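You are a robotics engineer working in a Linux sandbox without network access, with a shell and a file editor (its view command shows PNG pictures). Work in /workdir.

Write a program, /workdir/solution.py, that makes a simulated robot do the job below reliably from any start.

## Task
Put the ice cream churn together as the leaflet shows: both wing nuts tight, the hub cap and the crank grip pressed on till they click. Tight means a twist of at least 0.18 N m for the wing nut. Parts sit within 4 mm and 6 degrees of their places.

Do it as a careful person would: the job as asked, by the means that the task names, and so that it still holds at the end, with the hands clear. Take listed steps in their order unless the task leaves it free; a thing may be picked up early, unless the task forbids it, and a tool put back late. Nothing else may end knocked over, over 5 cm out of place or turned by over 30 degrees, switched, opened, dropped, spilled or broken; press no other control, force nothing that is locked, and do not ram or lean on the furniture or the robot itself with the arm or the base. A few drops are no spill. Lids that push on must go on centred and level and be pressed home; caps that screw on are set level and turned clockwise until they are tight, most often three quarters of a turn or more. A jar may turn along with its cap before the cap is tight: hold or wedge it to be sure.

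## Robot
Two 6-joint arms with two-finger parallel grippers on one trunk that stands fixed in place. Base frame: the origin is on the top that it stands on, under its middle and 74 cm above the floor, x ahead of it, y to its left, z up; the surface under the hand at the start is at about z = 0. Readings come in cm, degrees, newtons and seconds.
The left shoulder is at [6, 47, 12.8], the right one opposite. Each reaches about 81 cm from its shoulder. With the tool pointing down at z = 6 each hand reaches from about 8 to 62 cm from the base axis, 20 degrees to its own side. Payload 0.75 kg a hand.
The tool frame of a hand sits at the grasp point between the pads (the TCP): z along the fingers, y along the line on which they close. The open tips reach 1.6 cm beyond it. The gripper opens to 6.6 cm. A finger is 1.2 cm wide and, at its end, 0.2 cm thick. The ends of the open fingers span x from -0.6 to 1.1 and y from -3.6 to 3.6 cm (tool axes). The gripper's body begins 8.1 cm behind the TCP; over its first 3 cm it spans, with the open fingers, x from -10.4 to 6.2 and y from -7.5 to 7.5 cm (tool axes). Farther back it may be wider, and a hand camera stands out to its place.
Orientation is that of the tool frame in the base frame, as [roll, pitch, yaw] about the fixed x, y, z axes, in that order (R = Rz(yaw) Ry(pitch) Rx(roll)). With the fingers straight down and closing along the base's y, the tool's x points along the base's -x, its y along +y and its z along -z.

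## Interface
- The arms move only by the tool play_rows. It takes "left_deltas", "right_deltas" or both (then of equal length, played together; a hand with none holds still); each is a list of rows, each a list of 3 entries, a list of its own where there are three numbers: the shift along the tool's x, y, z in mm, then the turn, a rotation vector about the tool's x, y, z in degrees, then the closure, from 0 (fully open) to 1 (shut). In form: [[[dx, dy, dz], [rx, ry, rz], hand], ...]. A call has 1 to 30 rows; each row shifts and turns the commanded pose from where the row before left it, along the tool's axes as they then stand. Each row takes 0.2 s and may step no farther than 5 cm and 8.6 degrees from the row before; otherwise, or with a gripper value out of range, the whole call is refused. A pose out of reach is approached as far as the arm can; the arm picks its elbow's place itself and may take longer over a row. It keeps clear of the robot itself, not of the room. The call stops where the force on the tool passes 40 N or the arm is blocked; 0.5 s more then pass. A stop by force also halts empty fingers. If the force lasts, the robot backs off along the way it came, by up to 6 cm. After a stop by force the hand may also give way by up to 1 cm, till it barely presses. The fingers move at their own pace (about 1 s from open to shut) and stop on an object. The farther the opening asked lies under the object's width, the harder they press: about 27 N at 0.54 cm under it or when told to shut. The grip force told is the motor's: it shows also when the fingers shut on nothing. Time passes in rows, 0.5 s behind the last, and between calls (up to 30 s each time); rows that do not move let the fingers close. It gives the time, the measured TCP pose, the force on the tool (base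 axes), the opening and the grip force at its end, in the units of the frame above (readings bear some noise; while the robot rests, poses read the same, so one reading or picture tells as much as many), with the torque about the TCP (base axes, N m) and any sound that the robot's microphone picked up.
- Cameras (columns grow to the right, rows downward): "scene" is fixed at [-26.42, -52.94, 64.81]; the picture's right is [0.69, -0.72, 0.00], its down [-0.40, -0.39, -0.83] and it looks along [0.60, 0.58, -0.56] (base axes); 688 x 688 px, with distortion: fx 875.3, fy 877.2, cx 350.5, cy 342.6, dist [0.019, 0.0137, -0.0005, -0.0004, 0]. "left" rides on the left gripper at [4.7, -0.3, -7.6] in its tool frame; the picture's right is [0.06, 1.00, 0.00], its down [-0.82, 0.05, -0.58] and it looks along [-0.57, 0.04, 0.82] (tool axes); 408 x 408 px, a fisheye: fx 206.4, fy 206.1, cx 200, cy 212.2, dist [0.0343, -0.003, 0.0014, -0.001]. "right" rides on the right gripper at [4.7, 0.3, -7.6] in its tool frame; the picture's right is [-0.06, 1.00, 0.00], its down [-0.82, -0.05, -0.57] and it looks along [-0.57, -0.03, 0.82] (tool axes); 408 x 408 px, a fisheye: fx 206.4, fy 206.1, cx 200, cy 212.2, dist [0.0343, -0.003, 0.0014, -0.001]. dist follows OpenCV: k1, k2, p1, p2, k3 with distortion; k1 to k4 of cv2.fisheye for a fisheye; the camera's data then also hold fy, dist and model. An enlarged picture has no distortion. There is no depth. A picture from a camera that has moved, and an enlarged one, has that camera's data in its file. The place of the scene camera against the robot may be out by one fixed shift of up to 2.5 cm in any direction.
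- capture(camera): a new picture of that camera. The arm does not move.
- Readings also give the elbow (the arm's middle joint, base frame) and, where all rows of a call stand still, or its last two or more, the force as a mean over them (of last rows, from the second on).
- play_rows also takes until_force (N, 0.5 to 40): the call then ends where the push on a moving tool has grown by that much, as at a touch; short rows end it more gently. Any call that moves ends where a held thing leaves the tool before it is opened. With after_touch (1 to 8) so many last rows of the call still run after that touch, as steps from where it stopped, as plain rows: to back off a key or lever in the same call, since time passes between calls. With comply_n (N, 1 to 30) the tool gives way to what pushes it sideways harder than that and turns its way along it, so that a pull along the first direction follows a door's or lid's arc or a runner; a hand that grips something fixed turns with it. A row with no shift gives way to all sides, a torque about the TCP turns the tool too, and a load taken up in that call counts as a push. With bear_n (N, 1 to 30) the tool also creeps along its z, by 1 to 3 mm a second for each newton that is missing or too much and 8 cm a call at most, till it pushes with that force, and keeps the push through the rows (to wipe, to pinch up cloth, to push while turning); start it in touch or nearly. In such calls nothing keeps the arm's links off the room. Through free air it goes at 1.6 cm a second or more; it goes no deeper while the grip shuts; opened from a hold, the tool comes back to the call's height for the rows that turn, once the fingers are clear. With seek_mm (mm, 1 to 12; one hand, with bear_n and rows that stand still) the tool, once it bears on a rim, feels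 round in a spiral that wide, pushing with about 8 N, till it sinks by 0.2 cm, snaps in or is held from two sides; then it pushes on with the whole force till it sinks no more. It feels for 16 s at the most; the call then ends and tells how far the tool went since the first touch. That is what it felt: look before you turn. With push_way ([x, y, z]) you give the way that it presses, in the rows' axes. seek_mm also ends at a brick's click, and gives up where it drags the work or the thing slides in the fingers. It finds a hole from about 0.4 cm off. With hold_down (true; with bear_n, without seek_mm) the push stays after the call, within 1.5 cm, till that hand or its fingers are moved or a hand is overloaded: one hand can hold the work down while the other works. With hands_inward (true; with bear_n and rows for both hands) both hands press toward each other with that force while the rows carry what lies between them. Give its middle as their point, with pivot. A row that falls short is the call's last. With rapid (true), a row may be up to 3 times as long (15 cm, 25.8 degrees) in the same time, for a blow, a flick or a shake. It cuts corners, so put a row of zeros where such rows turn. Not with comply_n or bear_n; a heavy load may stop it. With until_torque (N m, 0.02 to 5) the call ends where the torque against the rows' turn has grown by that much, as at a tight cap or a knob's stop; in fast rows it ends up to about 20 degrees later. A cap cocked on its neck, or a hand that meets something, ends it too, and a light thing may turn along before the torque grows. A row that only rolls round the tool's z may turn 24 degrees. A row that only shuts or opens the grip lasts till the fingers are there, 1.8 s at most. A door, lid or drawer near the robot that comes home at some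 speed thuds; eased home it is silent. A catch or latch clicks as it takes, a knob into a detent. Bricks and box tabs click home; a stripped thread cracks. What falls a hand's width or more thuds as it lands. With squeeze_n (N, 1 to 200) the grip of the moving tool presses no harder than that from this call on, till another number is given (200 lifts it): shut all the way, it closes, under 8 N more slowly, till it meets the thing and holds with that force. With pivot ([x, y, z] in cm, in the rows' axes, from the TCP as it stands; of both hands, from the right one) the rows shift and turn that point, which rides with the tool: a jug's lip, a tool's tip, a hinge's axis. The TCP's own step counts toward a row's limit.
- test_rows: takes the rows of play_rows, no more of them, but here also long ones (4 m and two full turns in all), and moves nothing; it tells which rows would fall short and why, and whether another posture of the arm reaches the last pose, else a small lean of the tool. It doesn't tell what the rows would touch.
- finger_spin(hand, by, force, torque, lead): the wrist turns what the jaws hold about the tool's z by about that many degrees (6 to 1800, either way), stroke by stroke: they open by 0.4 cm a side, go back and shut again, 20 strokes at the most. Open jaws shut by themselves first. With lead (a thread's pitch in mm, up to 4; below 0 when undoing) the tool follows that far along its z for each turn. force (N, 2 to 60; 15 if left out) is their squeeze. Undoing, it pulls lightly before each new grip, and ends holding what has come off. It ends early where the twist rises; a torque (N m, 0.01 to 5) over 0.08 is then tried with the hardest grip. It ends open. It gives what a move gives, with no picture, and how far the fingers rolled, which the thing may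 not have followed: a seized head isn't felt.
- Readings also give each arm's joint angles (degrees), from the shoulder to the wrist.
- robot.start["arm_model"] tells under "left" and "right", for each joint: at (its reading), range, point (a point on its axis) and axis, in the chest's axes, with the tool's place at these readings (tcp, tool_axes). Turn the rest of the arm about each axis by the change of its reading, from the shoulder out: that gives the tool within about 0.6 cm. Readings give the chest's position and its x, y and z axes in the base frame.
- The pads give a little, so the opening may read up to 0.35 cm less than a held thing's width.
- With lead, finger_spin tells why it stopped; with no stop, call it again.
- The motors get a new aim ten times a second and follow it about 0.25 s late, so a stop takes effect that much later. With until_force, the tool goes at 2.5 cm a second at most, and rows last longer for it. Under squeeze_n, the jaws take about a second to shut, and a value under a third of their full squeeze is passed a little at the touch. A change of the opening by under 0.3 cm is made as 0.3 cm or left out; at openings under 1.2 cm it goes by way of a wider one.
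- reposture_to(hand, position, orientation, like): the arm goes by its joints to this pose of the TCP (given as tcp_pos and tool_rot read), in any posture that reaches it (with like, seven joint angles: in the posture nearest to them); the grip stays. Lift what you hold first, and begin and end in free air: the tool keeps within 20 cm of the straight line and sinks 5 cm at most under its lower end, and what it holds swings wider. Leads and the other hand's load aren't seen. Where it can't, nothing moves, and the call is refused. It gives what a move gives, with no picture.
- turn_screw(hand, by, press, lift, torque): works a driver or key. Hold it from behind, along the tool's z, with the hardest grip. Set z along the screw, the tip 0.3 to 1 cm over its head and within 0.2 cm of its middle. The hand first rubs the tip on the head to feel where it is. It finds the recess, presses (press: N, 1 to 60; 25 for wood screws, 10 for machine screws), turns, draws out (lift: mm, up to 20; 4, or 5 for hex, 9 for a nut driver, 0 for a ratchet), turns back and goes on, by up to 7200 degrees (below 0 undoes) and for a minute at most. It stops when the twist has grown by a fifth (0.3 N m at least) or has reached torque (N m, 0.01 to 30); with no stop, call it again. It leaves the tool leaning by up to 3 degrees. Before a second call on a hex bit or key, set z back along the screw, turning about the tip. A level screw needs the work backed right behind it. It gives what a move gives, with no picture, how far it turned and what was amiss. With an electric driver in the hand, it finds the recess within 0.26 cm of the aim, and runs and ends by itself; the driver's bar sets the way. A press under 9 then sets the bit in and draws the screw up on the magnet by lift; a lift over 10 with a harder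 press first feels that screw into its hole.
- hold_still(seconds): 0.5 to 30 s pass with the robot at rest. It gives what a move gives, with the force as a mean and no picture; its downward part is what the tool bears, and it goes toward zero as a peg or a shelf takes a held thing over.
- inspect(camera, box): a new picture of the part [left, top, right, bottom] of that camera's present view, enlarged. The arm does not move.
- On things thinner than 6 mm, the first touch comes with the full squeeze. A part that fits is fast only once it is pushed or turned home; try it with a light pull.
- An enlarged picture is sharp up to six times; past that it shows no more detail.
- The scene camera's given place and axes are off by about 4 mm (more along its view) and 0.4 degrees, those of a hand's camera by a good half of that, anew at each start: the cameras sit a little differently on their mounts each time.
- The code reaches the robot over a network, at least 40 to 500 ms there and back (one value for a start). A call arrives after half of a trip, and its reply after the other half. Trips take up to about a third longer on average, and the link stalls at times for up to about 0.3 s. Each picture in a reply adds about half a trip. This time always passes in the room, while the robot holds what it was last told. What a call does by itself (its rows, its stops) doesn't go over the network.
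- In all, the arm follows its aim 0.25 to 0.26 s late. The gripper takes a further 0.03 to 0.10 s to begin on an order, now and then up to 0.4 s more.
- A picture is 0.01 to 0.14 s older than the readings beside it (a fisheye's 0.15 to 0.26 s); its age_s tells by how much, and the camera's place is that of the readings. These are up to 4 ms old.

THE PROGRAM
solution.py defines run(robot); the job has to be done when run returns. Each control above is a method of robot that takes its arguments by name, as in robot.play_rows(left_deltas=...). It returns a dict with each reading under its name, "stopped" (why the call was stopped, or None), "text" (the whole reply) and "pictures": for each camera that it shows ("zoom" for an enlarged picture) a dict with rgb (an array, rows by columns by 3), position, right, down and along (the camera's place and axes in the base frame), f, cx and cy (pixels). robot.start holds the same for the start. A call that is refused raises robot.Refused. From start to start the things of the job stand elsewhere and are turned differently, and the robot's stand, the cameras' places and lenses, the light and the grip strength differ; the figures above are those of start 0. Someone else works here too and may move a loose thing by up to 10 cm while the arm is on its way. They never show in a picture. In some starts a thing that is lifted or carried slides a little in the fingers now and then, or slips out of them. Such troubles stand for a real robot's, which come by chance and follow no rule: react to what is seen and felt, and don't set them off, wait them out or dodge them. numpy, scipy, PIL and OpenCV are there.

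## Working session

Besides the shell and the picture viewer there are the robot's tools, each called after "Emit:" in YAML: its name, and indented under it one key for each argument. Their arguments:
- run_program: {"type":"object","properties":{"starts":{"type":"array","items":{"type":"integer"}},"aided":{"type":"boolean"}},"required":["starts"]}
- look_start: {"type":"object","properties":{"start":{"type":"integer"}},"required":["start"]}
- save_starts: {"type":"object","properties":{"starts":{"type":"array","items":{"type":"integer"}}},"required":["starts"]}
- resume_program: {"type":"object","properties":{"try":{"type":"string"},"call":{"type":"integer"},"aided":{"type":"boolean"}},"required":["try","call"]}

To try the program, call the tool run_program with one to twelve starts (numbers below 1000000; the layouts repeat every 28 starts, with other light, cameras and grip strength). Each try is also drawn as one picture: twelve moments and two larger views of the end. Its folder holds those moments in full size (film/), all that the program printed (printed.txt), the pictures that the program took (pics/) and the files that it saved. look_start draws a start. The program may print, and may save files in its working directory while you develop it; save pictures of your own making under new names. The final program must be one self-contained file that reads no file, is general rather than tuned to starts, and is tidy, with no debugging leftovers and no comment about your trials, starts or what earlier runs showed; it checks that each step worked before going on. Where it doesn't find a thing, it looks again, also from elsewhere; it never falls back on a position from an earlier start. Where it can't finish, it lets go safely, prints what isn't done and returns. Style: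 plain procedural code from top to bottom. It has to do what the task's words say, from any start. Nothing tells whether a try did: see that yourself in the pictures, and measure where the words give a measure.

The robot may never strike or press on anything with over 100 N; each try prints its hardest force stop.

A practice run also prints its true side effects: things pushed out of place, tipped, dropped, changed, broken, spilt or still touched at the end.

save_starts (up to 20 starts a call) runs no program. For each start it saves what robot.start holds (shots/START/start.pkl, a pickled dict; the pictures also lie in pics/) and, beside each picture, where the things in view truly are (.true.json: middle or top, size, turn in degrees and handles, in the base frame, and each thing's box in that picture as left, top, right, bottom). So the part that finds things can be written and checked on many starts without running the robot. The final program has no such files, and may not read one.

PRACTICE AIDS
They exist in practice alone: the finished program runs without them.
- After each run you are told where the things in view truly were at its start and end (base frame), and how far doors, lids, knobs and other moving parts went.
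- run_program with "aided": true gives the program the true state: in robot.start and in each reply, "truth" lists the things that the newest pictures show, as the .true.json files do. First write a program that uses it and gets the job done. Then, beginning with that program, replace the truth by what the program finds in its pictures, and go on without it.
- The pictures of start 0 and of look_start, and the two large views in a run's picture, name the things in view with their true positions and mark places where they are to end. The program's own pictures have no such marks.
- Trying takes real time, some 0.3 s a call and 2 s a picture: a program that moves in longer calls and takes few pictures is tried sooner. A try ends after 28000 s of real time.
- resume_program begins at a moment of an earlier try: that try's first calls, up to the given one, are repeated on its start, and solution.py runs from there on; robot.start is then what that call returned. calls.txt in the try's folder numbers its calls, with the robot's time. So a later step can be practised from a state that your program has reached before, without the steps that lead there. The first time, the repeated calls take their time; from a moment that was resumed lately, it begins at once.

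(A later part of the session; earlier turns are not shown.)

```bash
cd /workdir && cat parts/g_search.py parts/b_models.py
```

```text
# ---------------------------------------------------------------- finding things

CELL, MIDDLE = 0.4, np.array([25.0, 0, 0])
TABLE = np.stack(np.broadcast_arrays(np.arange(0, 80, CELL)[:, None], np.arange(-72, 72, CELL), 0.5), -1)
BALL = unit(np.vstack([level(circle(1, n=8), z) for z in (-0.9, 0, 0.9)])) * 1.05
LARGE = ('tub', 'block', 'bridge', 'can', 'dasher')
# Bounds on the brightness, redness and yellowness of the small parts, against the table's.
COLOURS = {'lid': ((-0.2, -0.26, -0.38), (1, -0.03, -0.03)), 'bush': ((-2, -0.25, 0.2), (1, 0.4, 2)),
           'nut': ((-1, -0.4, -0.7), (2, -0.04, -0.12)), 'crank': ((-2, 0.05, -0.45), (0.3, 2, 0.5)),
           'cap': ((-3, -0.3, -0.6), (-0.4, 0.03, -0.05)), 'grip': ((-0.6, -0.04, -0.06), (0.3, 0.22, 0.35))}
# Places of the tool from which the hands' cameras between them see all of the table.
STATIONS = (('left', 25, 14), ('right', 26, -22), ('left', 42, 22), ('right', 42, -16), ('left', 30, 50), ('right', 40, -40),
            ('left', 46, 46), ('right', 18, -8), ('left', 18, 26), ('right', 50, -28), ('left', 40, 2), ('right', 32, 2))


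def cells_behind(eye, points):
    """The rows and columns of the table's cells that lie behind points, as seen from the eye."""
    shadow = eye + (points - eye) * eye[2] / np.maximum(eye[2] - points[..., 2:], 1)
    return ((shadow - TABLE[0, 0])[..., :2] / CELL).round().astype(np.int32)


def table_in_sight(picture):
    """Which cells of the table lie open to the camera?"""
    camera = picture['camera']
    covers = [apply(T, np.vstack([level(slab(hx + 0.7, hy + 0.7, r + 0.7, x), z) for z in (z0, z1 + 0.4)]))
              for T, (x, hx, hy, r, z0, z1) in obstacles()]
    for hand in HANDS:
        T = place_of(hand)
        covers += [apply(T, np.vstack(finger_rings(arms[hand]['opening'], side, fat=0.25))) for side in (1, -1)]
        if camera != hand + ' camera':
            balls = np.vstack([carried(T, HAND_BALLS), arm_balls(hand, arms[hand]['joints'])])
            covers += [ball[:3] + BALL * (ball[3] + 0.5) for ball in balls]
    hidden = np.zeros(TABLE.shape[:2], np.uint8)
    for points in covers:
        cv2.fillConvexPoly(hidden, cv2.convexHull(cells_behind(place_of(camera)[:3, 3], points)[:, ::-1].copy()), 1)
    return (hidden == 0) & in_view(picture, apply(inv(place_of(camera)), TABLE))


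def on_cells(picture, layer):
    """A layer of the picture, laid out on the table's cells."""
    u = pixels(picture, apply(inv(place_of(picture['camera'])), TABLE)).astype(np.float32)
    return cv2.remap(layer, u, None, cv2.INTER_LINEAR)


def paper_map(picture):
    """The camera's place and, for each cell, whether it looks like paper (1) or like the table (-1)."""
    cells, yellow = table_in_sight(picture), on_cells(picture, np.log(smooth(picture)) @ TONES[:, 2])
    wood = np.median(yellow[cells & (TABLE[..., 0] < 45) & (np.abs(TABLE[..., 1]) < 45)])
    return place_of(picture['camera'])[:3, 3], np.pad(np.clip((wood - yellow - 0.15) / 0.1, -1, 1) * cells, 1)


def place_leaflet(maps):
    """Finds the foot of the leaflet, which faces the robot, in the paper maps of several pictures."""
    across, up = [a.ravel() for a in np.meshgrid(np.arange(-24.5, 25), np.arange(-3.5, 4))]
    points = np.stack([across, np.where(up > 0, up * np.cos(rad(LEAFLET_SLOPE)), up), np.maximum(up, 0) * np.sin(rad(LEAFLET_SLOPE))], 1)
    inside = (np.abs(across) < 21) & (up > 0)
    places = np.stack(np.meshgrid(np.arange(38, 66, 0.7), np.arange(-35, 45, 1.0), 0), -1).reshape(-1, 3)
    best = -np.inf, None
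    for yaw in np.arange(-102, -77, 2):
        votes = 0
        for eye, paper in maps:
            cells = np.clip(cells_behind(eye, places[:, None] + apply(rz(yaw), points)) + 1, 0, np.array(paper.shape) - 1)
            seen = paper[cells[..., 0], cells[..., 1]]
            votes = votes + np.where(inside, seen, -2 * np.maximum(seen, 0)).sum(1)
        best = max(best, (votes.max(), shift(places[votes.argmax()]) @ rz(yaw)), key=lambda pair: pair[0])
    assume('leaflet', None, best[1], 0, 0)


def spots(picture, apart):
    """Places on the open table, within reach, where edges of several directions meet; the plainest first."""
    cells = table_in_sight(picture) & (np.minimum(*[norm(TABLE - SHOULDER[hand]) for hand in HANDS]) < 70)
    maps = np.array([cv2.GaussianBlur(on_cells(picture, layer) * cells, (0, 0), 0.9 / CELL) for layer in edge_maps(picture, 1)])
    strength = np.sqrt(maps * np.roll(maps, 6, 0)).mean(0) * cells
    found = []
    while strength.max() > 0.16:
        found.append(TABLE.reshape(-1, 3)[strength.argmax()])
        strength[norm(TABLE - found[-1]) < apart] = 0
    return found


def guesses(picture, name, centre, reach):
    """Tries a thing's outline, however it may rest, at all places within reach of a point. Gives matches and poses.
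    A large thing is sought on its side only near where it was lost."""
    shape, view = MESHES[kind(name)], inv(place_of(picture['camera']))
    scale = picture['f'] / norm(apply(view, centre))
    shrink = int(np.clip(scale * shape['radius'] / 13, 1, 8))
    maps, step = edge_maps(picture, shrink), 1.7 * shrink / scale
    offsets = np.stack(np.meshgrid(*[np.arange(-reach, reach + step, step)] * 2, [0]), -1).reshape(-1, 3)
    found = []
    toppled = name in last_places and norm((last_places[name][:3, 3] - centre)[:2]) < 20
    for rest in RESTS[kind(name)][:1 if name in LARGE and not toppled else None]:
        period = 360 if on_its_side(rest) else SYMMETRY[kind(name)]
        for yaw in np.arange(0, period, min(deg(2 * step / shape['radius']), 15)):
            T = shift(centre * (1, 1, 0)) @ rz(yaw) @ rest
            P, D = outline(picture, shape, view @ T, most=60)
            if len(P) < 6:
                continue
            bins = np.round(heading(edge_pixels(picture, view @ T, P, D)[1]) / 15).astype(int) % 12
            u = (pixels(picture, (apply(view @ T, P) + (offsets @ view[:3, :3].T)[:, None]).astype(np.float32)) + 0.5) / shrink
            inside = ((u > 0) & (u < maps.shape[1])).all(-1)
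            u = u.astype(int) * inside[..., None]
            match = np.where(inside, maps[bins, u[..., 1], u[..., 0]], 0.3).mean(1)
            found.append((match.max(), shift(offsets[match.argmax()]) @ T))
    return found


def colour_fits(picture, name, T):
    """Has the picture the part's colour at this pose?"""
    if kind(name) not in COLOURS:
        return True
    shape, T = MESHES[kind(name)], inv(place_of(picture['camera'])) @ T
    corners = pixels(picture, apply(T, shape['points'])).clip(-2000, 2000).round().astype(np.int32)
    mask = np.zeros(picture['rgb'].shape[:2], np.uint8)
    for face in shape['faces']:
        cv2.fillConvexPoly(mask, corners[face], 1)
    apart, tones = cv2.distanceTransform(1 - mask, cv2.DIST_L2, 3), np.log(smooth(picture)) @ TONES
    colour = np.median(tones[apart == 0], 0) - np.median(tones[(apart > 0) & (apart < 0.6 * np.sqrt(mask.sum()) + 2)], 0)
    return (colour > COLOURS[kind(name)][0]).all() and (colour < COLOURS[kind(name)][1]).all()


def refined(picture, name, T):
    """Fits a guess closely. Gives the share of its edges met, less something for what is hidden, and its pose."""
    shape, view = MESHES[kind(name)], inv(place_of(picture['camera']))
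    A = spread(view @ shift(apply(T, shape['middle'])), (0.3, 0.3, 0.7), (2, 2, 5))
    if on_its_side(T):
        A = np.linalg.cholesky(A @ A.T + np.outer(*[spread(view @ T, 0, 12)[:, 5]] * 2))
    blockers = blockers_in(picture['camera'], name)
    y, _, score = fine_fit(picture, shape, view @ T, A, blockers, np.zeros(6), 3)
    T = twist(A @ y) @ view @ T
    shown = len(outline(picture, shape, T, *blockers, most=400)[0]) / max(len(outline(picture, shape, T, most=400)[0]), 1)
    if not score or not in_view(picture, apply(T, shape['middle'])):
        return 0, inv(view) @ T
    return score * min(0.55 + 0.6 * shown, 1) - 0.08 * (lean(inv(view) @ T) > 110), inv(view) @ T


def best_guess(picture, name, centres, reach):
    """The best of a few unlike guesses, closely fitted."""
    tried = []
    for match, T in sorted((guess for centre in centres for guess in guesses(picture, name, centre, reach)), key=lambda guess: -guess[0]):
        if match > 0.45 and len(tried) < 5 and all(norm((T - U)[:3, 3]) > 2 or norm(turn_of(inv(T) @ U)) > 25 for U in tried):
            tried.append(T)
    fits = sorted((refined(picture, name, T) for T in tried), key=lambda fit: -fit[0])
    return next((fit for fit in fits if fit[0] > MATCH and colour_fits(picture, name, fit[1])), (0, None))


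def recognise(picture, names, centre):
    """Which of the named things lies near this point in an enlarged picture? It is then measured and believed."""
    if picture is None:
        return None
    names = {kind(name): name for name in reversed(names)}.values()
    score, T, name = max((best_guess(picture, name, [centre], 2.5) + (name,) for name in names), key=lambda fit: fit[0])
    say('  recognise', picture['camera'], centre, name, '%.2f' % score); debug_picture(picture, name, T)
    if score < (MATCH + 0.03 if name == 'grip' else MATCH + 0.09):
        return None
    if picture['camera'] == 'scene' and sum(sort == kind(name) and norm(place - T[:3, 3]) < 3 for sort, place in mistakes) > 1:
        return None
    saved = snapshot()
    assume_resting(name, settled(name, T), 3, 10)
    if (measure(picture, name) or 0) < MATCH:
        return go_back(saved)
    return name


def missing(names=('tub', 'block') + PARTS):
    return [name for name in names if name not in frames]


def find_large(robot, camera, picture, name):
    score, T = best_guess(picture, name, spots(picture, 10), 8)
    if score:
        middle = apply(T, MESHES[name]['middle'])
        recognise(shoot(robot, camera, middle, 1.25 * MESHES[name]['radius']), [name], middle)


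def search(robot, camera, near):
    """Looks for the missing things in a camera's view: the large by their outlines, the small spot by spot."""
    picture = shoot(robot, camera)
    study(picture, landmarks())
    for name in missing(LARGE):
        find_large(robot, camera, picture, name)
    for spot in sorted(spots(picture, 3.5), key=lambda spot: norm((spot - near)[:2]))[:18]:
        small = [name for name in missing() if name not in LARGE]
        if small and table_in_sight(picture)[tuple(cells_behind(spot, spot))]:
            recognise(shoot(robot, camera, spot, 5.5), small, spot)


def go_to_station(robot, hand, place, bearing):
    park(robot, other_hand(hand))
    set_opening(robot, hand, FULL_OPENING)
    travel(robot, hand, joints_for(hand, shift(*place[:2], 27) @ pointing(bearing, 0))[0])


def find(robot, names, near):
    """Looks for things with the scene camera and then, station by station, with the hands. Gives whether it found them."""
    for hand in HANDS:
        park(robot, hand)
    search(robot, 'scene', near)
    for hand, x, y in sorted(STATIONS, key=lambda station: norm(station[1:] - near[:2])):
        if missing(names):
            go_to_station(robot, hand, (x, y), heading((x, y, 0) - SHOULDER[hand]) / 2)
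            search(robot, hand, near)
    return not missing(names)


def gauge_arm(robot, hand):
    """Learns an arm's errors from two looks at the tub, before it comes close to anything."""
    way = (place_of('tub')[:3, 3] - SHOULDER[hand]) * (1, 1, 0)
    for swing in (0, 60):
        go_to_station(robot, hand, SHOULDER[hand] + unit(way) * min(norm(way) - 2 - swing / 15, 38), heading(way) - swing * np.sign(way[1]))
        study(shoot(robot, hand), ['tub'])
        study(shoot(robot, hand), landmarks())


def survey(robot):
    """Places the cameras, the tub and the leaflet, and then the parts."""
    first = {hand: dict(robot.start['pictures'][hand], camera=hand + ' camera') for hand in HANDS}
    find_large(robot, 'scene', dict(robot.start['pictures']['scene'], camera='scene'), 'tub')
    for hand in HANDS:
        study(first[hand], [hand + ' fingers', 'tub'])
    maps = [paper_map(first[hand]) for hand in HANDS if 'tub' in frames and doubt('tub', hand + ' camera') < 0.5]
    maps.append(paper_map(dict(robot.start['pictures']['scene'], camera='scene')))
    for hand in HANDS:
        park(robot, hand)
    place_leaflet(maps + [paper_map(shoot(robot, 'scene'))] * 2)
    if 'tub' in frames or find(robot, ['tub'], MIDDLE):
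        for hand in HANDS:
            gauge_arm(robot, hand)
        find(robot, PARTS, MIDDLE)


# ---------------------------------------------------------------- meshes, for the edges that a camera sees

def circle(r, x=0.0, n=32):
    t = np.arange(n) * 2 * np.pi / n
    return r * (1 + (np.pi / n) ** 2 / 3) * np.stack([np.cos(t), np.sin(t)], 1) + [x, 0]


def slab(hx, hy, r=0.0, x=0.0, y=0.0):
    """The outline of a rectangle of these half sizes, with corners of radius r."""
    n = 6 if r else 1
    t = np.concatenate([np.linspace(0, np.pi / 2, n) + i * np.pi / 2 for i in range(4)])
    corners = np.repeat([[1, 1], [-1, 1], [-1, -1], [1, -1]], n, 0) * [hx - r, hy - r]
    return corners + r * np.stack([np.cos(t), np.sin(t)], 1) + [x, y]


def level(outline, z):
    return np.column_stack([outline, np.full(len(outline), z)])


def loft(rings, hides=True):
    """A skin over rings of points. Each edge names its two points and its two faces."""
    rings = np.array(rings, float)
    a = np.arange(rings.shape[0] * rings.shape[1]).reshape(rings.shape[:2])
    b = np.roll(a, -1, 1)
    faces = np.stack([a[:-1], b[:-1], b[1:], a[1:]], -1).reshape(-1, 4)
    edges = np.vstack([np.stack([a[1:-1], b[1:-1], a[:-2], a[1:-1]], -1).reshape(-1, 4),
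                       np.stack([a[:-1], a[1:], a[:-1], np.roll(a[:-1], 1, 1)], -1).reshape(-1, 4)])
    return dict(points=rings.reshape(-1, 3), faces=faces, edges=edges, hides=np.full(len(faces), hides))


def capped(rings):
    ends = [ring.mean(0) + (ring - ring.mean(0)) * 1e-3 for ring in (rings[0], rings[-1])]
    return loft([ends[0], *rings, ends[1]])


def lathe(*profile, x=0.0, n=32):
    return loft([level(circle(max(r, 1e-3), x, n), z) for r, z in profile])


def prism(outline, z0, z1):
    return capped([level(outline, z0), level(outline, z1)])


def hole(outline, z0, z1):
    wider = outline + (outline - outline.mean(0)) * 0.05
    return loft([level(wider, z1), level(outline, z1), level(outline, z0), level(wider, z0)], hides=False)


def moved(piece, T):
    return dict(piece, points=apply(T, piece['points']))


def mesh(*pieces):
    first_point = np.cumsum([0] + [len(p['points']) for p in pieces])
    first_face = np.cumsum([0] + [len(p['faces']) for p in pieces])
    V = np.vstack([p['points'] for p in pieces])
    F = np.vstack([p['faces'] + i for p, i in zip(pieces, first_point)])
    E = np.vstack([p['edges'] + [i, i, j, j] for p, i, j in zip(pieces, first_point, first_face)])
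    N = unit(1e6 * np.cross(V[F[:, 2]] - V[F[:, 0]], V[F[:, 3]] - V[F[:, 1]]))
    middle = (V.min(0) + V.max(0)) / 2
    return dict(points=V, faces=F, edges=E, normals=N, offsets=(N * V[F].mean(1)).sum(1),
                hides=np.concatenate([p['hides'] for p in pieces]), sharp=(N[E[:, 2]] * N[E[:, 3]]).sum(1) < 0.91,
                middle=middle, radius=norm(V - middle).max())


# ---------------------------------------------------------------- the parts; each has its origin under its axis

STUD_X, STUD_TOP, CRANK_THROW, LEAFLET_SLOPE = 8.2, 17.56, 5.0, 60.0
WING = np.array([(0.74, 0.17), (1.19, 0.32), (1.78, 1.11), (1.77, 1.69), (1.49, 1.93), (1.12, 1.78), (0.68, 0.98)])
PADDLE = (prism(slab(0.355, 0.2, x=2.175), 0, 9.07), prism(slab(0.71, 0.2, x=1.11), 0, 0.78),
          prism(slab(0.71, 0.2, x=1.11), 8.1, 8.9))
MESHES = {
    'tub': mesh(lathe((0, 0.1), (6.58, 0.1), (6.58, 1.05), (5.72, 1.05), (5.86, 2.78), (5.89, 2.78), (5.97, 3.78),
                      (5.94, 3.78), (6.24, 7.6), (6.27, 7.6), (6.35, 8.6), (6.32, 8.6), (6.4, 9.68), (5.52, 9.68),
                      (4.8, 1.05), (0, 1.05), n=48),
                lathe((4.32, 1.2), (4.32, 3.12), (3.5, 3.12), (3.1, 1.9), (3.1, 1.2)),
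                *[prism(slab(0.88, 1.05, 0.2, x), 0.3, 15.38) for x in (STUD_X, -STUD_X)],
                *[lathe((0.3, 15.38), (0.3, 17.41), (0.18, STUD_TOP), (0, STUD_TOP), x=x, n=16) for x in (STUD_X, -STUD_X)]),
    'can': mesh(lathe((0, 0), (2.945, 0), (2.945, 11.52), (2.71, 11.52), (2.71, 0.3), (0, 0.3), n=48)),
    'dasher': mesh(lathe((0, 0), (0.5, 0), (0.5, 15.48), (0, 15.48), n=24), prism(slab(0.34, 0.34), 15.48, 16.85),
                   lathe((0.3, 16.85), (0.3, 17.85), (0.22, 17.95), (0, 17.95), n=16),
                   *[moved(piece, rz(a)) for piece in PADDLE for a in (0, 90, 180, 270)]),
    'lid': mesh(lathe((0.54, 0.1), (0.54, 0), (2.52, 0), (2.52, 0.6), (3.0, 0.6), (3.0, 0.91), (1.2, 0.91), (1.2, 2.19),
                      (0.54, 2.19), (0.54, 0.1), n=40)),
    'bridge': mesh(prism(slab(9.585, 1.683, 0.81), 0, 1.08), hole(circle(1.0), 0, 1.08),
                   *[hole(circle(0.365, x, 24), 0, 1.08) for x in (STUD_X, -STUD_X)]),
    'bush': mesh(lathe((0.6, 0.1), (0.6, 0), (0.91, 0), (0.91, 1.0), (1.342, 1.0), (1.342, 2.01), (0.6, 2.01), (0.6, 0.1))),
    'nut': mesh(lathe((0.41, 0.1), (0.41, 0), (0.78, 0), (0.78, 1.0), (0.41, 1.0), (0.41, 0.1)),
                *[moved(prism(WING, -0.19, 0.19), rz(a) @ rx(90)) for a in (0, 180)]),
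    'crank': mesh(lathe((0, 0), (1.187, 0), (1.187, 1.35), (0, 1.35)), hole(slab(0.376, 0.376), 0, 1.35),
                  prism(slab(2.86, 0.72, 0.719, 2.86), 0, 0.7),
                  lathe((0.4, 0.7), (0.4, 2.66), (0.32, 2.74), (0, 2.74), x=CRANK_THROW, n=24)),
    'cap': mesh(lathe((0, 0.9), (0.34, 0.9), (0.34, 0), (0.942, 0), (0.942, 1.39), (0.6, 1.69), (0, 1.69))),
    'grip': mesh(lathe((0, 1.5), (0.42, 1.5), (0.42, 0), (1.05, 0), (1.055, 2.12), (1.3, 3.0), (1.2, 3.7), (0.7, 4.1), (0, 4.1))),
    'block': mesh(prism(slab(8.5, 4.0, 0.3), 0, 2.4)),
    'leaflet': mesh(moved(prism(slab(21, 15.0, y=15.0), -0.3, 0), rx(LEAFLET_SLOPE))),
}

# The room that each takes up, as rounded boxes: x of the middle, half length, half width, corner radius, bottom, top.
BOXES = {
    'tub': [(0, 6.5, 6.5, 6.5, 0, 9.7), *[(x, 0.9, 1.05, 0.2, 0, 15.4) for x in (STUD_X, -STUD_X)],
            *[(x, 0.3, 0.3, 0.3, 15.4, STUD_TOP) for x in (STUD_X, -STUD_X)]],
    'can': [(0, 2.95, 2.95, 2.95, 0, 11.55)],
    'dasher': [(0, 2.55, 2.55, 2.55, 0, 9.1), (0, 0.5, 0.5, 0.5, 9.1, 17.95)],
    'lid': [(0, 3, 3, 3, 0, 0.91), (0, 1.2, 1.2, 1.2, 0.91, 2.2)],
    'bridge': [(0, 9.6, 1.7, 0.8, 0, 1.08)],
    'bush': [(0, 1.35, 1.35, 1.35, 0, 2.0)],
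    'nut': [(0, 0.78, 0.78, 0.78, 0, 1.0), (0, 1.78, 0.2, 0.1, 0.5, 1.93)],
    'crank': [(0, 1.19, 1.19, 1.19, 0, 1.35), (2.86, 2.86, 0.72, 0.7, 0, 0.7), (CRANK_THROW, 0.4, 0.4, 0.4, 0.7, 2.75)],
    'cap': [(0, 0.95, 0.95, 0.95, 0, 1.7)],
    'grip': [(0, 1.05, 1.05, 1.05, 0, 2.3), (0, 1.3, 1.3, 1.3, 2.3, 4.1)],
    'block': [(0, 8.5, 4.0, 0.3, 0, 2.4)],
}
ROUND = ('can', 'lid', 'bush', 'cap', 'grip')
# The turn about its axis after which each looks the same.
SYMMETRY = {'tub': 180, 'block': 180, 'leaflet': 360, 'dasher': 90, 'bridge': 180, 'nut': 180, 'crank': 360, **dict.fromkeys(ROUND, 15)}
# The tilts about its x axis at which each can rest, the upright one first.
RESTING_TILTS = {'tub': (0,), 'block': (0,), 'leaflet': (0,), 'can': (0, 90), 'dasher': (0, 90), 'lid': (0, 180), 'bridge': (0,),
                 'bush': (0, 90, 180), 'nut': (0, 90, 122, 180), 'crank': (0,), 'cap': (0, 90, 180), 'grip': (0, 85)}


def kind(name):
    return name.split()[-1]


def on_its_side(T):
    return abs(T[2, 2]) < 0.7


def on_table(name, T):
    """The pose, raised or lowered until the part touches the table."""
    return shift(0, 0, -apply(T, MESHES[kind(name)]['points'])[:, 2].min()) @ T


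RESTS = {name: [on_table(name, rx(tilt) @ shift(-MESHES[name]['middle'])) for tilt in tilts]
         for name, tilts in RESTING_TILTS.items()}


# ---------------------------------------------------------------- the hands

# Sections of a finger in the tool's frame: z, its span in x, and its span in y beyond half the opening.
FINGER = np.array([(-7.4, -2.6, 1.9, 0.55, 3.2), (-5.4, -2.5, 2.5, 0.45, 3.5), (-4.1, -2.1, 2.8, 0.4, 3.5),
                   (-3.2, -1.65, 1.86, 0.38, 2.18), (-1.4, -0.98, 1.5, 0.18, 1.35), (1.6, -0.14, 0.9, 0.0, 0.02)])
# Balls (x, y, z, radius) that cover the rail, the camera, its unused twin mount and the wrist; and the mast.
HAND_BALLS = np.array([(x, y, -9.4, 2.0) for x in (-1.2, 1.2) for y in np.linspace(-6, 6, 7)]
                      + [(5.1, 0, -8.6, 1.6), (3.4, 0, -10.2, 1.6), (-9.2, 1, -11.2, 3.3), (-9.2, -1, -11.2, 3.3),
                         (-5, 0, -12, 2.5), (0, 0, -12.8, 3.6), (0, 0, -16.5, 3.9), (0, 0, -20, 4.6)])
MAST_BALLS = np.array([(-0.22 * z, 0, z, 5.3 if z < 8 else 2.8) for z in np.arange(1.0, 70, 3)])
CAMERA_MOUNT = {'left': shift(4.717, -0.285, -7.548) @ turn([-28.072, -26.426, 83.634]),
                'right': shift(4.694, 0.29, -7.531) @ turn([-26.864, -28.53, 90.214])}


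def finger_rings(opening, side, sections=FINGER, fat=0.0):
    return [level(slab((x1 - x0) / 2 + fat, (y1 - y0) / 2 + fat, 0, (x0 + x1) / 2, side * (opening + y0 + y1) / 2), z)
            for z, x0, x1, y0, y1 in sections]


def finger_mesh(opening, fat=0.0):
    return mesh(*[capped(finger_rings(opening, side, fat=fat)) for side in (1, -1)])


def fingertip_mesh(opening):
    return mesh(*[loft(finger_rings(opening, side, FINGER[-3:])) for side in (1, -1)],
                *[capped(finger_rings(opening, side, FINGER[[-1, -1]] + [[-0.02, 0, 0, 0, 0], [0] * 5])) for side in (1, -1)])


def finger_points(opening):
    heights = (1.6, 1.1, 0.5, -0.3, -1.4, -2.4, -3.4, -4.5, -5.6, -6.6)
    sections = np.array([np.interp(heights, FINGER[:, 0], column) for column in FINGER.T]).T
    corners = np.array([ring for side in (1, -1) for ring in finger_rings(opening, side, sections)])
    return level(np.concatenate([corners, (corners + np.roll(corners, 1, 1)) / 2]).reshape(-1, 3), 0)


def hand_balls(opening):
    return np.vstack([finger_points(opening), HAND_BALLS])


def arm_balls(hand, q):
    """Balls along the upper arm and the forearm, in the base frame."""
    _, shoulder, elbow, wrist = [F[..., None, :3, 3] for F in links(hand, q)[:4]]
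    t = np.linspace(0, 1, 8)[:-1, None]
    middles = np.concatenate([shoulder + (elbow - shoulder) * t, elbow + (wrist - elbow) * t], -2)
    radii = np.array([5, 4.5, 4.5, 5, 5.5, 6.5, 7, 6.5, 5, 4.3, 4.3, 4, 3.7, 3.7])[:, None]
    return np.concatenate([middles, np.broadcast_to(radii, middles.shape[:-1] + (1,))], -1)


def carried(T, balls):
    """The balls, moved by a pose or by each of a stack of poses."""
    middles = balls[:, :3] @ np.swapaxes(T[..., :3, :3], -1, -2) + T[..., None, :3, 3]
    return np.concatenate([middles, np.broadcast_to(balls[:, 3:], middles.shape[:-1] + (1,))], -1)
```

```bash
cd /workdir && cat parts/a_geometry.py parts/c_edges.py; cat dev/hooks.py dev/common.py dev/xr.py dev/p1.py dev/sum.py build.py
```

```text
"""Put the ice cream churn together with two arms.

Every part has a model whose edges are fitted to the pictures. One Kalman filter keeps the places of the
parts together with the errors of the cameras and arms. Lengths are in cm, angles in degrees.
"""
import cv2
import numpy as np
from scipy.spatial.transform import Rotation

rad, deg = np.radians, np.degrees


# ---------------------------------------------------------------- poses: 4 x 4 matrices, or stacks of them

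def shift(x, y=None, z=None):
    p = np.asarray(x, float) if y is None else np.stack(np.broadcast_arrays(x, y, z), -1)
    T = np.tile(np.eye(4), p.shape[:-1] + (1, 1))
    T[..., :3, 3] = p
    return T


def about(i, j, angle):
    a = rad(angle)
    T = np.tile(np.eye(4), np.shape(a) + (1, 1))
    T[..., i, i] = T[..., j, j] = np.cos(a)
    T[..., j, i], T[..., i, j] = np.sin(a), -np.sin(a)
    return T


def rx(angle):
    return about(1, 2, angle)


def ry(angle):
    return about(2, 0, angle)


def rz(angle):
    return about(0, 1, angle)


def pose(R, p=(0, 0, 0)):
    T = shift(p)
    T[:3, :3] = R[:3, :3]
    return T


def inv(T):
    return np.linalg.inv(T)


def apply(T, P):
    return np.asarray(P) @ T[:3, :3].T + T[:3, 3]


def norm(v):
    return np.linalg.norm(v, axis=-1)


def unit(v):
    return np.asarray(v) / (norm(v)[..., None] + 1e-12)


def wrap(angle, period=360):
    return (angle + period / 2) % period - period / 2


def turn(vector):
    return pose(cv2.Rodrigues(rad(np.asarray(vector, float)))[0])


def turn_of(T):
    return Rotation.from_matrix(T[:3, :3]).as_rotvec(degrees=True)


def heading(v):
    return deg(np.arctan2(v[..., 1], v[..., 0]))


def lean(T):
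    """The angle between a frame's z axis and the vertical."""
    return deg(np.arccos(np.clip(T[..., 2, 2], -1, 1)))


def skew(v):
    return np.array([[0, -v[2], v[1]], [v[2], 0, -v[0]], [-v[1], v[0], 0]])


def twist(x):
    """The pose that a screw motion (shift, turn in radians) leads to."""
    a, K = norm(x[3:]) + 1e-6, skew(x[3:])
    carry = np.eye(3) + (1 - np.cos(a)) / a ** 2 * K + (a - np.sin(a)) / a ** 3 * K @ K
    return pose(turn(deg(x[3:])), carry @ x[:3])


def adjoint(T):
    """Carries a twist from the frame T into its parent frame."""
    R = T[:3, :3]
    return np.block([[R, skew(T[:3, 3]) @ R], [np.zeros((3, 3)), R]])


def spread(T, length, angle):
    """Six twists: shifts along the axes of T and turns about them, of the given sizes."""
    return adjoint(T) * np.r_[np.broadcast_to(length, 3), rad(np.broadcast_to(angle, 3))]


def between(A, B, parts):
    """Poses on the straight way from A to B, at these parts of it."""
    v = turn_of(inv(A) @ B)
    return np.array([pose(A @ turn(v * t), A[:3, 3] + (B[:3, 3] - A[:3, 3]) * t) for t in parts])


# ---------------------------------------------------------------- the arms

HANDS = ('left', 'right')
SHOULDER = {'left': np.array([6, 47, 12.8]), 'right': np.array([6, -47, 12.8])}
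UPPER_ARM, FOREARM, WRIST_TO_TCP = 30.594, 30.0, 20.0
JOINT_LOW = np.array([-170, -75, 16, -160, 14, -170])
JOINT_HIGH = np.array([170, 77, 158, 160, 121, 170])
JOINT_AXES = (2, 1, 1, 2, 1, 2)
FULL_OPENING = 6.6


def links(hand, q):
    """The frames of the six joints; the last one lies at the TCP."""
    waist = shift(SHOULDER[hand]) @ rz(q[..., 0])
    shoulder = waist @ ry(q[..., 1])
    elbow = shoulder @ shift(0, 0, UPPER_ARM) @ ry(q[..., 2])
    forearm = elbow @ shift(0, 0, FOREARM) @ rz(q[..., 3])
    wrist = forearm @ ry(q[..., 4])
    return waist, shoulder, elbow, forearm, wrist, wrist @ rz(q[..., 5]) @ shift(0, 0, WRIST_TO_TCP)


def forward(hand, q):
    return links(hand, q)[5]


def inverse(hand, T):
    """Joint angles for tool poses; beyond its reach the arm comes out stretched, which is out of range."""
    w = T[..., :3, 3] - T[..., :3, 2] * WRIST_TO_TCP - SHOULDER[hand]
    d, waist = norm(w), heading(w)
    elbow = deg(np.arccos(np.clip((d * d - UPPER_ARM ** 2 - FOREARM ** 2) / (2 * UPPER_ARM * FOREARM), -1, 1)))
    rise = np.arccos(np.clip((d * d + UPPER_ARM ** 2 - FOREARM ** 2) / (2 * UPPER_ARM * d), -1, 1))
    shoulder = deg(np.arctan2(norm(w[..., :2]), w[..., 2]) - rise)
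    M = ry(-shoulder - elbow) @ rz(-waist) @ T
    roll = deg(np.arctan2(M[..., 2, 1], -M[..., 2, 0]))
    return np.stack([waist, shoulder, elbow, heading(M[..., :3, 2]), lean(M), roll], -1)


def joint_room(q):
    """How far the joints are from the nearest end of their range."""
    return np.minimum(q - JOINT_LOW, JOINT_HIGH - q).min(-1)


def joint_twists(hand, q):
    """The tool's twist in the base frame for one degree of each joint."""
    return rad(np.stack([adjoint(F)[:, 3 + k] for F, k in zip(links(hand, q), JOINT_AXES)], 1))


def read_pose(reply, hand):
    return pose(Rotation.from_euler('xyz', reply[hand + '_tool_rot'], degrees=True).as_matrix(), reply[hand + '_tcp_pos'])


def pointing(bearing, tilt):
    """A tool that points down, tilted toward a bearing; a positive tilt lowers the camera's side."""
    return rz(bearing) @ ry(180 - np.asarray(tilt))


# ---------------------------------------------------------------- fitting a mesh to a picture

TONES = np.array([[1 / 3, 1 / 3, 1 / 3], [1.5, -1.5, 0], [0.6, 0.6, -1.2]], np.float32).T


def given_pose(picture):
    U, _, V = np.linalg.svd(np.array([picture['right'], picture['down'], picture['along']]).T)
    return pose(U @ V, picture['position'])


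def pixels(picture, X):
    """Where points, given in the camera's frame, show in its picture."""
    d = picture.get('dist')
    if picture.get('model') == 'fisheye':
        r = norm(X[..., :2]) + 1e-12
        t = np.arctan2(r, X[..., 2])
        s = t * np.polyval([d[3], d[2], d[1], d[0], 1], t * t) / r
        x, y = X[..., 0] * s, X[..., 1] * s
    else:
        depth = np.maximum(X[..., 2], 1e-3)
        x, y = X[..., 0] / depth, X[..., 1] / depth
        if d is not None:
            r2 = np.minimum(x * x + y * y, 2)
            k = np.polyval([d[4], d[1], d[0], 1], r2)
            x, y = (x * k + 2 * d[2] * x * y + d[3] * (r2 + 2 * x * x), y * k + d[2] * (r2 + 2 * y * y) + 2 * d[3] * x * y)
    return np.stack([picture['f'] * x + picture['cx'], picture.get('fy', picture['f']) * y + picture['cy']], -1)


def in_view(picture, X, border=3):
    u = pixels(picture, X)
    inside = ((u > border) & (u < len(picture['rgb']) - 1 - border)).all(-1)
    return inside & (X[..., 2] > 0.45 * norm(X))


def pixel_rates(picture, X):
    """How the points' pixels move with a twist in the camera's frame (points x 2 x 6)."""
    rates = np.stack([(pixels(picture, X + e) - pixels(picture, X - e)) / 2e-3 for e in np.eye(3) * 1e-3], -1)
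    return np.concatenate([rates, np.cross(X[:, None], rates)], -1)


def behind_mesh(X, shape, T):
    """Which points does the mesh hide? The points and its pose are in the camera's frame."""
    hidden = np.zeros(len(X), bool)
    if not behind_balls(X, np.r_[apply(T, shape['middle']), shape['radius']][None]).any():
        return hidden
    f = np.flatnonzero(shape['hides'] & (shape['normals'] @ inv(T)[:3, 3] > shape['offsets']))
    quads = apply(T, shape['points'])[shape['faces'][f]]
    u = (X[:, :2] / np.maximum(X[:, 2:], 1e-3)).astype(np.float32)
    w = (quads[..., :2] / np.maximum(quads[..., 2:], 1e-3)).astype(np.float32)
    low, high = w.min(1), w.max(1)
    near = (low <= u.max(0)).all(1) & (high >= u.min(0)).all(1) & (quads[..., 2].max(1) > 0)
    quads, low, high, f = quads[near], low[near], high[near], f[near]
    i, j = np.nonzero((u[:, :1] >= low[:, 0]) & (u[:, :1] <= high[:, 0]) & (u[:, 1:] >= low[:, 1]) & (u[:, 1:] <= high[:, 1]))
    inside = (np.einsum('nkc,nc->nk', np.cross(quads, np.roll(quads, -1, 1))[j], X[i]) <= 0).all(1)
    depth = ((X[i] - quads[j, 0]) * (shape['normals'][f[j]] @ T[:3, :3].T)).sum(1)
    hidden[i[inside & (depth < -0.004)]] = True
    return hidden


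def behind_balls(X, balls):
    along = np.clip(unit(X) @ balls[:, :3].T, 0, norm(X)[:, None])
    return (norm(unit(X)[:, None] * along[..., None] - balls[:, :3]) < balls[:, 3]).any(1)


def outline(picture, shape, T, meshes=(), balls=np.zeros((0, 4)), most=250):
    """Points on the edges that the camera sees of a mesh, and the edges' directions, in the mesh's frame."""
    E = shape['edges']
    front = shape['normals'] @ inv(T)[:3, 3] > shape['offsets']
    E = E[(front[E[:, 2]] != front[E[:, 3]]) | (shape['sharp'] & front[E[:, 2]])]
    A, B = shape['points'][E[:, 0]], shape['points'][E[:, 1]]
    XA, XB = apply(T, A), apply(T, B)
    length = np.minimum(norm(pixels(picture, XA) - pixels(picture, XB)), 1500) * (np.minimum(XA, XB)[:, 2] > 0.5) + 1e-6
    total = np.cumsum(length)
    t = np.arange(1.5, total[-1], max(3, total[-1] / (5 * most)))
    i = np.searchsorted(total, t)
    P, D = B[i] + (A - B)[i] * ((total[i] - t) / length[i])[:, None], unit(B - A)[i]
    X = apply(T, P + 0.004 * unit(shape['normals'][E[i, 2]] + shape['normals'][E[i, 3]]))
    keep = np.flatnonzero(in_view(picture, X))
    keep = keep[~behind_balls(X[keep], balls)]
    for other, place in [(shape, T), *meshes]:
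        keep = keep[~behind_mesh(X[keep], other, place)]
    if len(keep) > most:
        keep = keep[np.linspace(0, len(keep) - 1, most).astype(int)]
    return P[keep], D[keep]


def edge_pixels(picture, T, P, D):
    """The pixels of edge points and the edges' normals there."""
    u = pixels(picture, apply(T, P))
    return u, unit(pixels(picture, apply(T, P + 0.01 * D)) - u)[:, ::-1] * [1, -1]


def smooth(picture):
    if 'smooth' not in picture:
        picture['smooth'] = cv2.GaussianBlur(picture['rgb'].astype(np.float32), (0, 0), 0.75) + 14
    return picture['smooth']


def tone_steps(picture, u, n, reach):
    """The four sharpest steps of tone along each normal: their offsets and strengths."""
    s = np.arange(-reach - 3, reach + 3.1, 0.5)
    sideways = n[:, None, None, ::-1] * [-1, 1] * np.linspace(-3, 3, 5)[:, None, None]
    grid = (u[:, None, None] + n[:, None, None] * s[:, None] + sideways).astype(np.float32).reshape(len(u), -1, 2)
    rows = cv2.remap(smooth(picture), grid, None, cv2.INTER_LINEAR, borderMode=cv2.BORDER_REPLICATE)
    rows = rows.reshape(len(u), 5, len(s), 3).mean(1)
    mean = cv2.GaussianBlur((rows[:, 3:] + rows[:, :-3]) / 2, (31, 1), 5, borderType=cv2.BORDER_REPLICATE)
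    step = norm((rows[:, 3:] - rows[:, :-3]) / mean @ TONES)
    shading = np.minimum(cv2.blur(step, (21, 1), borderType=cv2.BORDER_REPLICATE), 0.04)[:, 1:-1]
    before, here, after = step[:, :-2], step[:, 1:-1], step[:, 2:]
    strength = np.maximum(here - shading - 0.006, 0) * ((here > before) & (here >= after))
    offset = s[1:-4] + 0.75 + 0.25 * (before - after) / np.minimum(before + after - 2 * here, -1e-9) * (strength > 0)
    best = np.argsort(-strength, 1)[:, :4]
    return np.take_along_axis(offset, best, 1), np.take_along_axis(strength / (strength + 0.04), best, 1)


def edge_maps(picture, shrink):
    """For twelve directions of the normal, how strong an edge lies at each pixel of the shrunk picture."""
    if ('edges', shrink) not in picture:
        tones = np.log(smooth(picture)) @ TONES
        tones[..., 1:] = cv2.GaussianBlur(np.ascontiguousarray(tones[..., 1:]), (0, 0), 0.6)
        tones = cv2.resize(tones, None, fx=1 / shrink, fy=1 / shrink, interpolation=cv2.INTER_AREA)
        gx, gy = cv2.Sobel(tones, -1, 1, 0, scale=0.25), cv2.Sobel(tones, -1, 0, 1, scale=0.25)
        xx, yy, xy = (gx * gx).sum(2), (gy * gy).sum(2), (gx * gy).sum(2)
        step, angle = np.sqrt(xx + yy), np.arctan2(2 * xy, xx - yy)
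        step = np.maximum(step - np.minimum(cv2.blur(step, (9, 9)), 0.05) - 0.008, 0)
        maps = [step / (step + 0.04) * np.maximum(np.cos(angle - k * np.pi / 6), 0) ** 3 for k in range(12)]
        picture['edges', shrink] = np.stack([cv2.GaussianBlur(cv2.dilate(m, np.ones((3, 3))), (0, 0), 0.8) for m in maps])
    return picture['edges', shrink]


def slide(picture, u, n, steps, shrink):
    """How well the edge points match for each shift of up to so many steps of the shrunk picture."""
    maps = edge_maps(picture, shrink)
    if picture.get(('padded', shrink), (-1,))[0] < steps:
        picture['padded', shrink] = steps, np.pad(maps, ((0, 0), (steps, steps), (steps, steps)), constant_values=0.15)
    pad, padded = picture['padded', shrink]
    corners = np.clip(np.round((u + 0.5) / shrink - 0.5).astype(int), 0, maps.shape[1] - 1) + pad - steps
    score = np.zeros((2 * steps + 1, 2 * steps + 1), np.float32)
    for (x, y), k in zip(corners, np.round(heading(n) / 15).astype(int) % 12):
        score += padded[k, y:y + 2 * steps + 1, x:x + 2 * steps + 1]
    return score / len(u)


def rough_fit(picture, T, A, P, D):
    """Searches the poses twist(A y) T on a grid, for y of unit spread. Gives the best y and its grain in pixels."""
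    u, n = edge_pixels(picture, T, P, D)
    rates = pixel_rates(picture, apply(T, P)) @ A
    gain = np.linalg.pinv(rates.mean(0), 1e-3)
    bending = np.einsum('nc,nck->nk', n, rates - rates @ gain @ rates.mean(0))
    _, sizes, modes = np.linalg.svd(bending / np.sqrt(len(P)), full_matrices=False)
    reach = 3 * np.linalg.norm(rates.mean(0), 2)
    if reach < 4 and sizes[0] < 1.5:
        return np.zeros(6), 1
    shrink = int(np.clip(min(max(reach / 20, sizes[0] / 2), np.ptp(u, axis=0).max() / 28), 1, 6))
    steps = int(min(reach / shrink + 2, 70))
    shifts = np.stack(np.meshgrid(*[np.arange(-steps, steps + 1) * shrink] * 2), -1) @ gain.T
    counts = np.minimum((1.1 * sizes[:3] / shrink + 0.4).astype(int), (4, 2, 1))
    axes = [np.arange(-k, k + 1) * 2.4 / (k + 0.5) for k in counts]
    best = -np.inf, None
    for y in np.stack(np.meshgrid(*axes), -1).reshape(-1, 3) @ modes[:3]:
        if norm(y) < 3:
            score = slide(picture, *edge_pixels(picture, twist(A @ y) @ T, P, D), steps, shrink)
            score = score - 0.008 * ((shifts + y) ** 2).sum(-1)
            if score.max() > best[0]:
                best = score.max(), y + shifts.reshape(-1, 6)[score.argmax()]
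    return best[1], shrink


def fine_fit(picture, shape, T, A, blockers, y, grain):
    """Draws the edges onto the picture's. Gives y, its information and the share of edges met."""
    widths = [w for w in (7, 5, 3.5, 2.5) if w < 1.5 * grain + 1.2] + [1.8, 1.3, 1.0, 0.8]
    for k, width in enumerate(widths):
        if k % 2 == 0 or width < 1:
            P, D = outline(picture, shape, twist(A @ y) @ T, *blockers)
            if len(P) < 12:
                return y, np.eye(6), None
            u, n = edge_pixels(picture, twist(A @ y) @ T, P, D)
            offsets, strengths = tone_steps(picture, u, n, int(2.5 * width) + 1)
        for _ in range(3):
            X = apply(twist(A @ y) @ T, P)
            gaps = offsets - ((pixels(picture, X) - u) * n).sum(1)[:, None]
            pulls = strengths ** 2 * np.exp(-0.5 * (gaps / width) ** 2)
            gap, met = (pulls * gaps).sum(1) / (pulls.sum(1) + 1e-12), pulls.sum(1) / (pulls.sum(1) + 0.15)
            J = np.einsum('nc,nck->nk', n, pixel_rates(picture, X)) @ A
            weighted = J.T * met / (3 + width ** 2)
            information = np.eye(6) + weighted @ J
            y = y + np.linalg.solve(information, weighted @ gap - y)
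    return y, information, float(met.mean())


# ================================================================ DEV HOOKS
import sys, os, json, pickle, time, traceback, glob
np.set_printoptions(precision=2, suppress=True, linewidth=200)
DEV = dict(calls=0, truth={}, n=0, t0=time.time(), sheet=[], time=0)
FULL = {'churn tub': 'tub', 'freezer can': 'can', 'dasher': 'dasher', 'can lid': 'lid', 'churn bridge': 'bridge', 'brass bush': 'bush', 'churn crank': 'crank', 'wing nut': 'nut', 'hub cap': 'cap', 'crank grip': 'grip', 'dasher block': 'block', 'ice cream churn leaflet': 'leaflet'}
CENTRE = {'tub': (0, 0, 8.8), 'can': (0, 0, 5.8), 'dasher': (0, 0, 9), 'lid': (0, 0, 1.15), 'bridge': (0, 0, .57), 'bush': (0, 0, 1.05), 'crank': (2.35, 0, 1.4), 'nut': (0, 0, 1.0), 'cap': (0, 0, .85), 'grip': (0, 0, 2.05), 'block': (0, 0, 1.2), 'leaflet': (0, 9.65, 13.3)}
def truth_poses(t):
    k = FULL[t['name']]
    Rs = [rz(t['yaw'])] if t['tilt'] < 20 else [rz(t['yaw'] + a) @ rx(t['tilt']) for a in (0, 90, 180, 270)]
    if k == 'crank': Rs.append(rz(t['yaw'] + 180))
    return [shift(t['centre']) @ R @ shift(-np.array(CENTRE[k])) for R in Rs]
def draw(pic, names, size=None):
    im = np.clip(255 * (pic['rgb'] / 255.) ** 0.7, 0, 255).astype(np.uint8)
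    C = inv(place_of(pic['camera']))
    for k, name in enumerate(names):
        if name not in frames: continue
        T = C @ place_of(name)
        P = outline(pic, shape_of(name), T, *blockers_in(pic['camera'], name), most=600)[0]
        for x, y in np.round(pixels(pic, apply(T, P))).astype(int):
            im[y, x] = [(0, 255, 0), (0, 255, 255), (255, 255, 0), (255, 0, 255)][k % 4]
    return im
def save(name, im): cv2.imwrite(name, im[..., ::-1], [cv2.IMWRITE_JPEG_QUALITY, 93])
def say(*a): print('[%d]' % DEV['calls'], *a)
class Spy:
    def __init__(s, r): s._r = r; s.start = r.start; s.Refused = r.Refused
    def __getattr__(s, n):
        f = getattr(s._r, n)
        def g(**k):
            DEV['calls'] += 1
            r = f(**k)
            DEV['time'] = r.get('time_s', DEV['time'])
            if r.get('truth'): DEV['truth'] = r['truth']
            odd = [l for l in r['text'].split('\n') if not l.startswith(('left_', 'right_', 'time_s', 'chest', 'left joints', 'right joints')) and l.strip()] if n not in ('capture', 'inspect') else []
            if odd or r.get('stopped'): say(n, 'stopped:', r.get('stopped'), odd, {k: v for k, v in r.items() if 'sound' in k})
            DEV['last'] = r
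            return r
        return g
_study = study
def study(picture, names):
    if picture is None: return {}
    before = {n: place_of(n) for n in names if n in frames}
    out = _study(picture, names)
    if CFG.get('sheets', True):
        DEV['n'] += 1; os.makedirs('looks', exist_ok=True)
        save('looks/%03d.jpg' % DEV['n'], draw(picture, [n for n in names if out.get(n) is not None]))
    say('  pic', DEV['n'], picture['camera'], 'f%d' % picture['f'], ' '.join('%s %.2f' % (n, s) for n, s in out.items() if s is not None))
    return out
def debug_picture(pic, name, T):
    im = np.clip(255 * (pic['rgb'] / 255.) ** 0.7, 0, 255).astype(np.uint8)
    if T is not None:
        V = inv(place_of(pic['camera'])) @ T
        for x, y in np.round(pixels(pic, apply(V, outline(pic, shape_of(name), V, most=600)[0]))).astype(int): im[y, x] = (0, 255, 0)
    DEV['n'] += 1; os.makedirs('looks', exist_ok=True); save('looks/%03d.jpg' % DEV['n'], im); say('  pic', DEV['n'])
def against_truth(names, ref=None):
    def err(n):
        c = apply(place_of(n), CENTRE[kind(n)])
        ts = [t for t in DEV['truth'] if FULL.get(t['name']) == kind(n)]
        if not ts: return None
        t = min(ts, key=lambda t: norm(c - t['centre']))
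        return c - t['centre'], t
    e0 = err(ref) if ref else None
    for n in names:
        e = err(n) if n in frames else None
        if e: say('   truth', n, e[1]['centre'], 'yaw', e[1]['yaw'], 'tilt', e[1]['tilt'], '| belief-truth', e[0] - (e0[0] if e0 else 0), 'yaw %.0f tilt %.1f' % (heading(place_of(n)[:3, 0]), lean(place_of(n))))
def checkpoint(label):
    pickle.dump(dict(root=root, frames=frames, arms=arms, calls=DEV['calls'], n=DEV['n']), open('ck_%s.pkl' % label.replace(' ', '_'), 'wb'))
    say('== checkpoint', label, 'sim %.0f s, real %.0f s' % (DEV['time'], time.time() - DEV['t0']))
def restore(path):
    d = pickle.load(open(path, 'rb')); root[:] = d['root']; frames.clear(); frames.update(d['frames']); arms.update(d['arms']); DEV['calls'] = d['calls']; latched.update(CFG.get('latched', []))
CFG = json.load(open('/workdir/dev/cfg.json'))
def aided_find(robot):
    for h in HANDS:
        study(dict(robot.start['pictures'][h], camera=h + ' camera'), [h + ' fingers'])
    for h in HANDS:
        C = shift(SHOULDER[h] * (1, 1, 0)) @ rz(83 if h == 'left' else -83)
    th = list(robot.start['truth'])
    for t in json.load(open('/workdir/dev/layouts.json'))[str(int(os.getcwd().split('start')[-1].split('_')[0]) % 28)]:
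        if not any(t['name'] == u['name'] and norm(np.array(t['centre']) - u['centre']) < 3 for u in th): th.append(t)
    nuts = ['first nut', 'second nut']; cand = {}
    for t in th:
        if t['name'] in FULL:
            k = FULL[t['name']]; n = nuts.pop(0) if k == 'nut' else k
            cand[n] = truth_poses(t); rest(n, cand[n][0], 0.3, 1)
    pics = [dict(robot.start['pictures']['scene'], camera='scene')] + [dict(robot.start['pictures'][h], camera=h + ' camera') for h in HANDS]
    for p in pics: study(p, ['tub', 'block'])
    for h in HANDS: park(robot, h)
    study(shoot(robot, 'scene'), ['tub', 'block', 'bridge'])
    for n, Ts in cand.items():
        if len(Ts) > 1:
            pic = shoot(robot, 'scene', middle_of(n), 5); sc = []
            for T in Ts:
                frames[n]['pose'] = T; sc.append((measure(pic, n, 2) or 0) if pic else 0)
                if pic:
                    V = inv(place_of('scene')) @ T; P, D = outline(pic, shape_of(n), V); A = spread(V, 0.15, 2)
                    sc[-1] = fine_fit(pic, shape_of(n), V, A, (), *rough_fit(pic, V, A, P, D))[2] or 0
            say(n, 'hyp', np.array(sc)); rest(n, Ts[int(np.argmax(sc))], 0.15, 2)
rest=assume_resting
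real_run=run
def run(robot):
    sys.stdout = open('log.txt', 'w', buffering=1)
    robot = Spy(robot)
    try:
        if CFG.get('resume'):
            restore(CFG['resume'])
        main(robot)
    except Exception:
        traceback.print_exc(file=sys.stdout)
    checkpoint('end'); sys.stdout=sys.__stdout__; print(''.join(l for l in open('log.txt') if not l.startswith('['))[-1500:])
_survey=survey
def survey(robot):
    _survey(robot); say('missing',missing()); against_truth(THINGS); checkpoint('survey')
def main(robot):
    if not CFG.get('resume'): return real_run(robot)
    for name in PARTS[PARTS.index(CFG['part']):]:
        if not do_step(robot,name): break
    stand_clear(robot)
import re
def sub(f,a,b,n=1):
    p='/workdir/parts/'+f; s=open(p).read()
    assert s.count(a)==n,(f,a,s.count(a)); open(p,'w').write(s.replace(a,b))
def func(f,name,new):
    p='/workdir/parts/'+f; s=open(p).read()
    m=re.search(r'^def '+name+r'\(.*?(?=\n\n\n|\Z)',s,re.S|re.M); assert m,name
    open(p,'w').write(s[:m.start()]+new.strip('\n')+('\n' if m.end()==len(s) else '')+s[m.end():])
import sys,glob,re
for d in sorted(glob.glob('/workdir/runs/'+sys.argv[1]+'_*'),key=lambda d:int(d.split('start')[-1])):
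    L=open(d+'/log.txt').read().split('\n'); print('==',d.split('/')[-1],'layout',int(d.split('start')[-1])%28)
    last=''
    for l in L:
        m=re.match(r'\[(\d+)\]',l)
        if m: last=m.group(1)
        if l.startswith('Setback') or 'Error' in l or 'followed' in l or 'tub anew' in l or 'tub pushed' in l: print('  ',last,l[:130])
    print('   sounds',[(re.match(r'\[(\d+)',l).group(1),re.search(r'heard: ([a-z, ]*)',l).group(1)) for l in L if 'heard:' in l])
    print('   plans',[l.split('plan ')[1].split(' [')[0].replace(' None','!').replace('tilt ','') for l in L if '] plan ' in l])
    print('   trim',[l.split()[-1][:5] for l in L if '] trim' in l], [l.split('|')[0].split('truth')[1] for l in L if 'truth grip' in l][-1:])
import sys,glob,json
src=''.join(open(f).read() for f in sorted(glob.glob('/workdir/parts/*.py')))
mode=sys.argv[1] if len(sys.argv)>1 else 'final'
if mode!='final':
    cfg={}
    for a in sys.argv[2:]:
        k,v=a.split('=',1)
        try: cfg[k]=json.loads(v)
        except Exception: cfg[k]=v
    json.dump(cfg,open('/workdir/dev/cfg.json','w'))
    src+=open('/workdir/dev/hooks.py').read()+open('/workdir/dev/common.py').read()+open(f'/workdir/dev/{mode}.py').read()
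open('/workdir/solution.py','w').write(src)
compile(src,'solution.py','exec'); print('built',mode,src.count('\n'),'lines')
```

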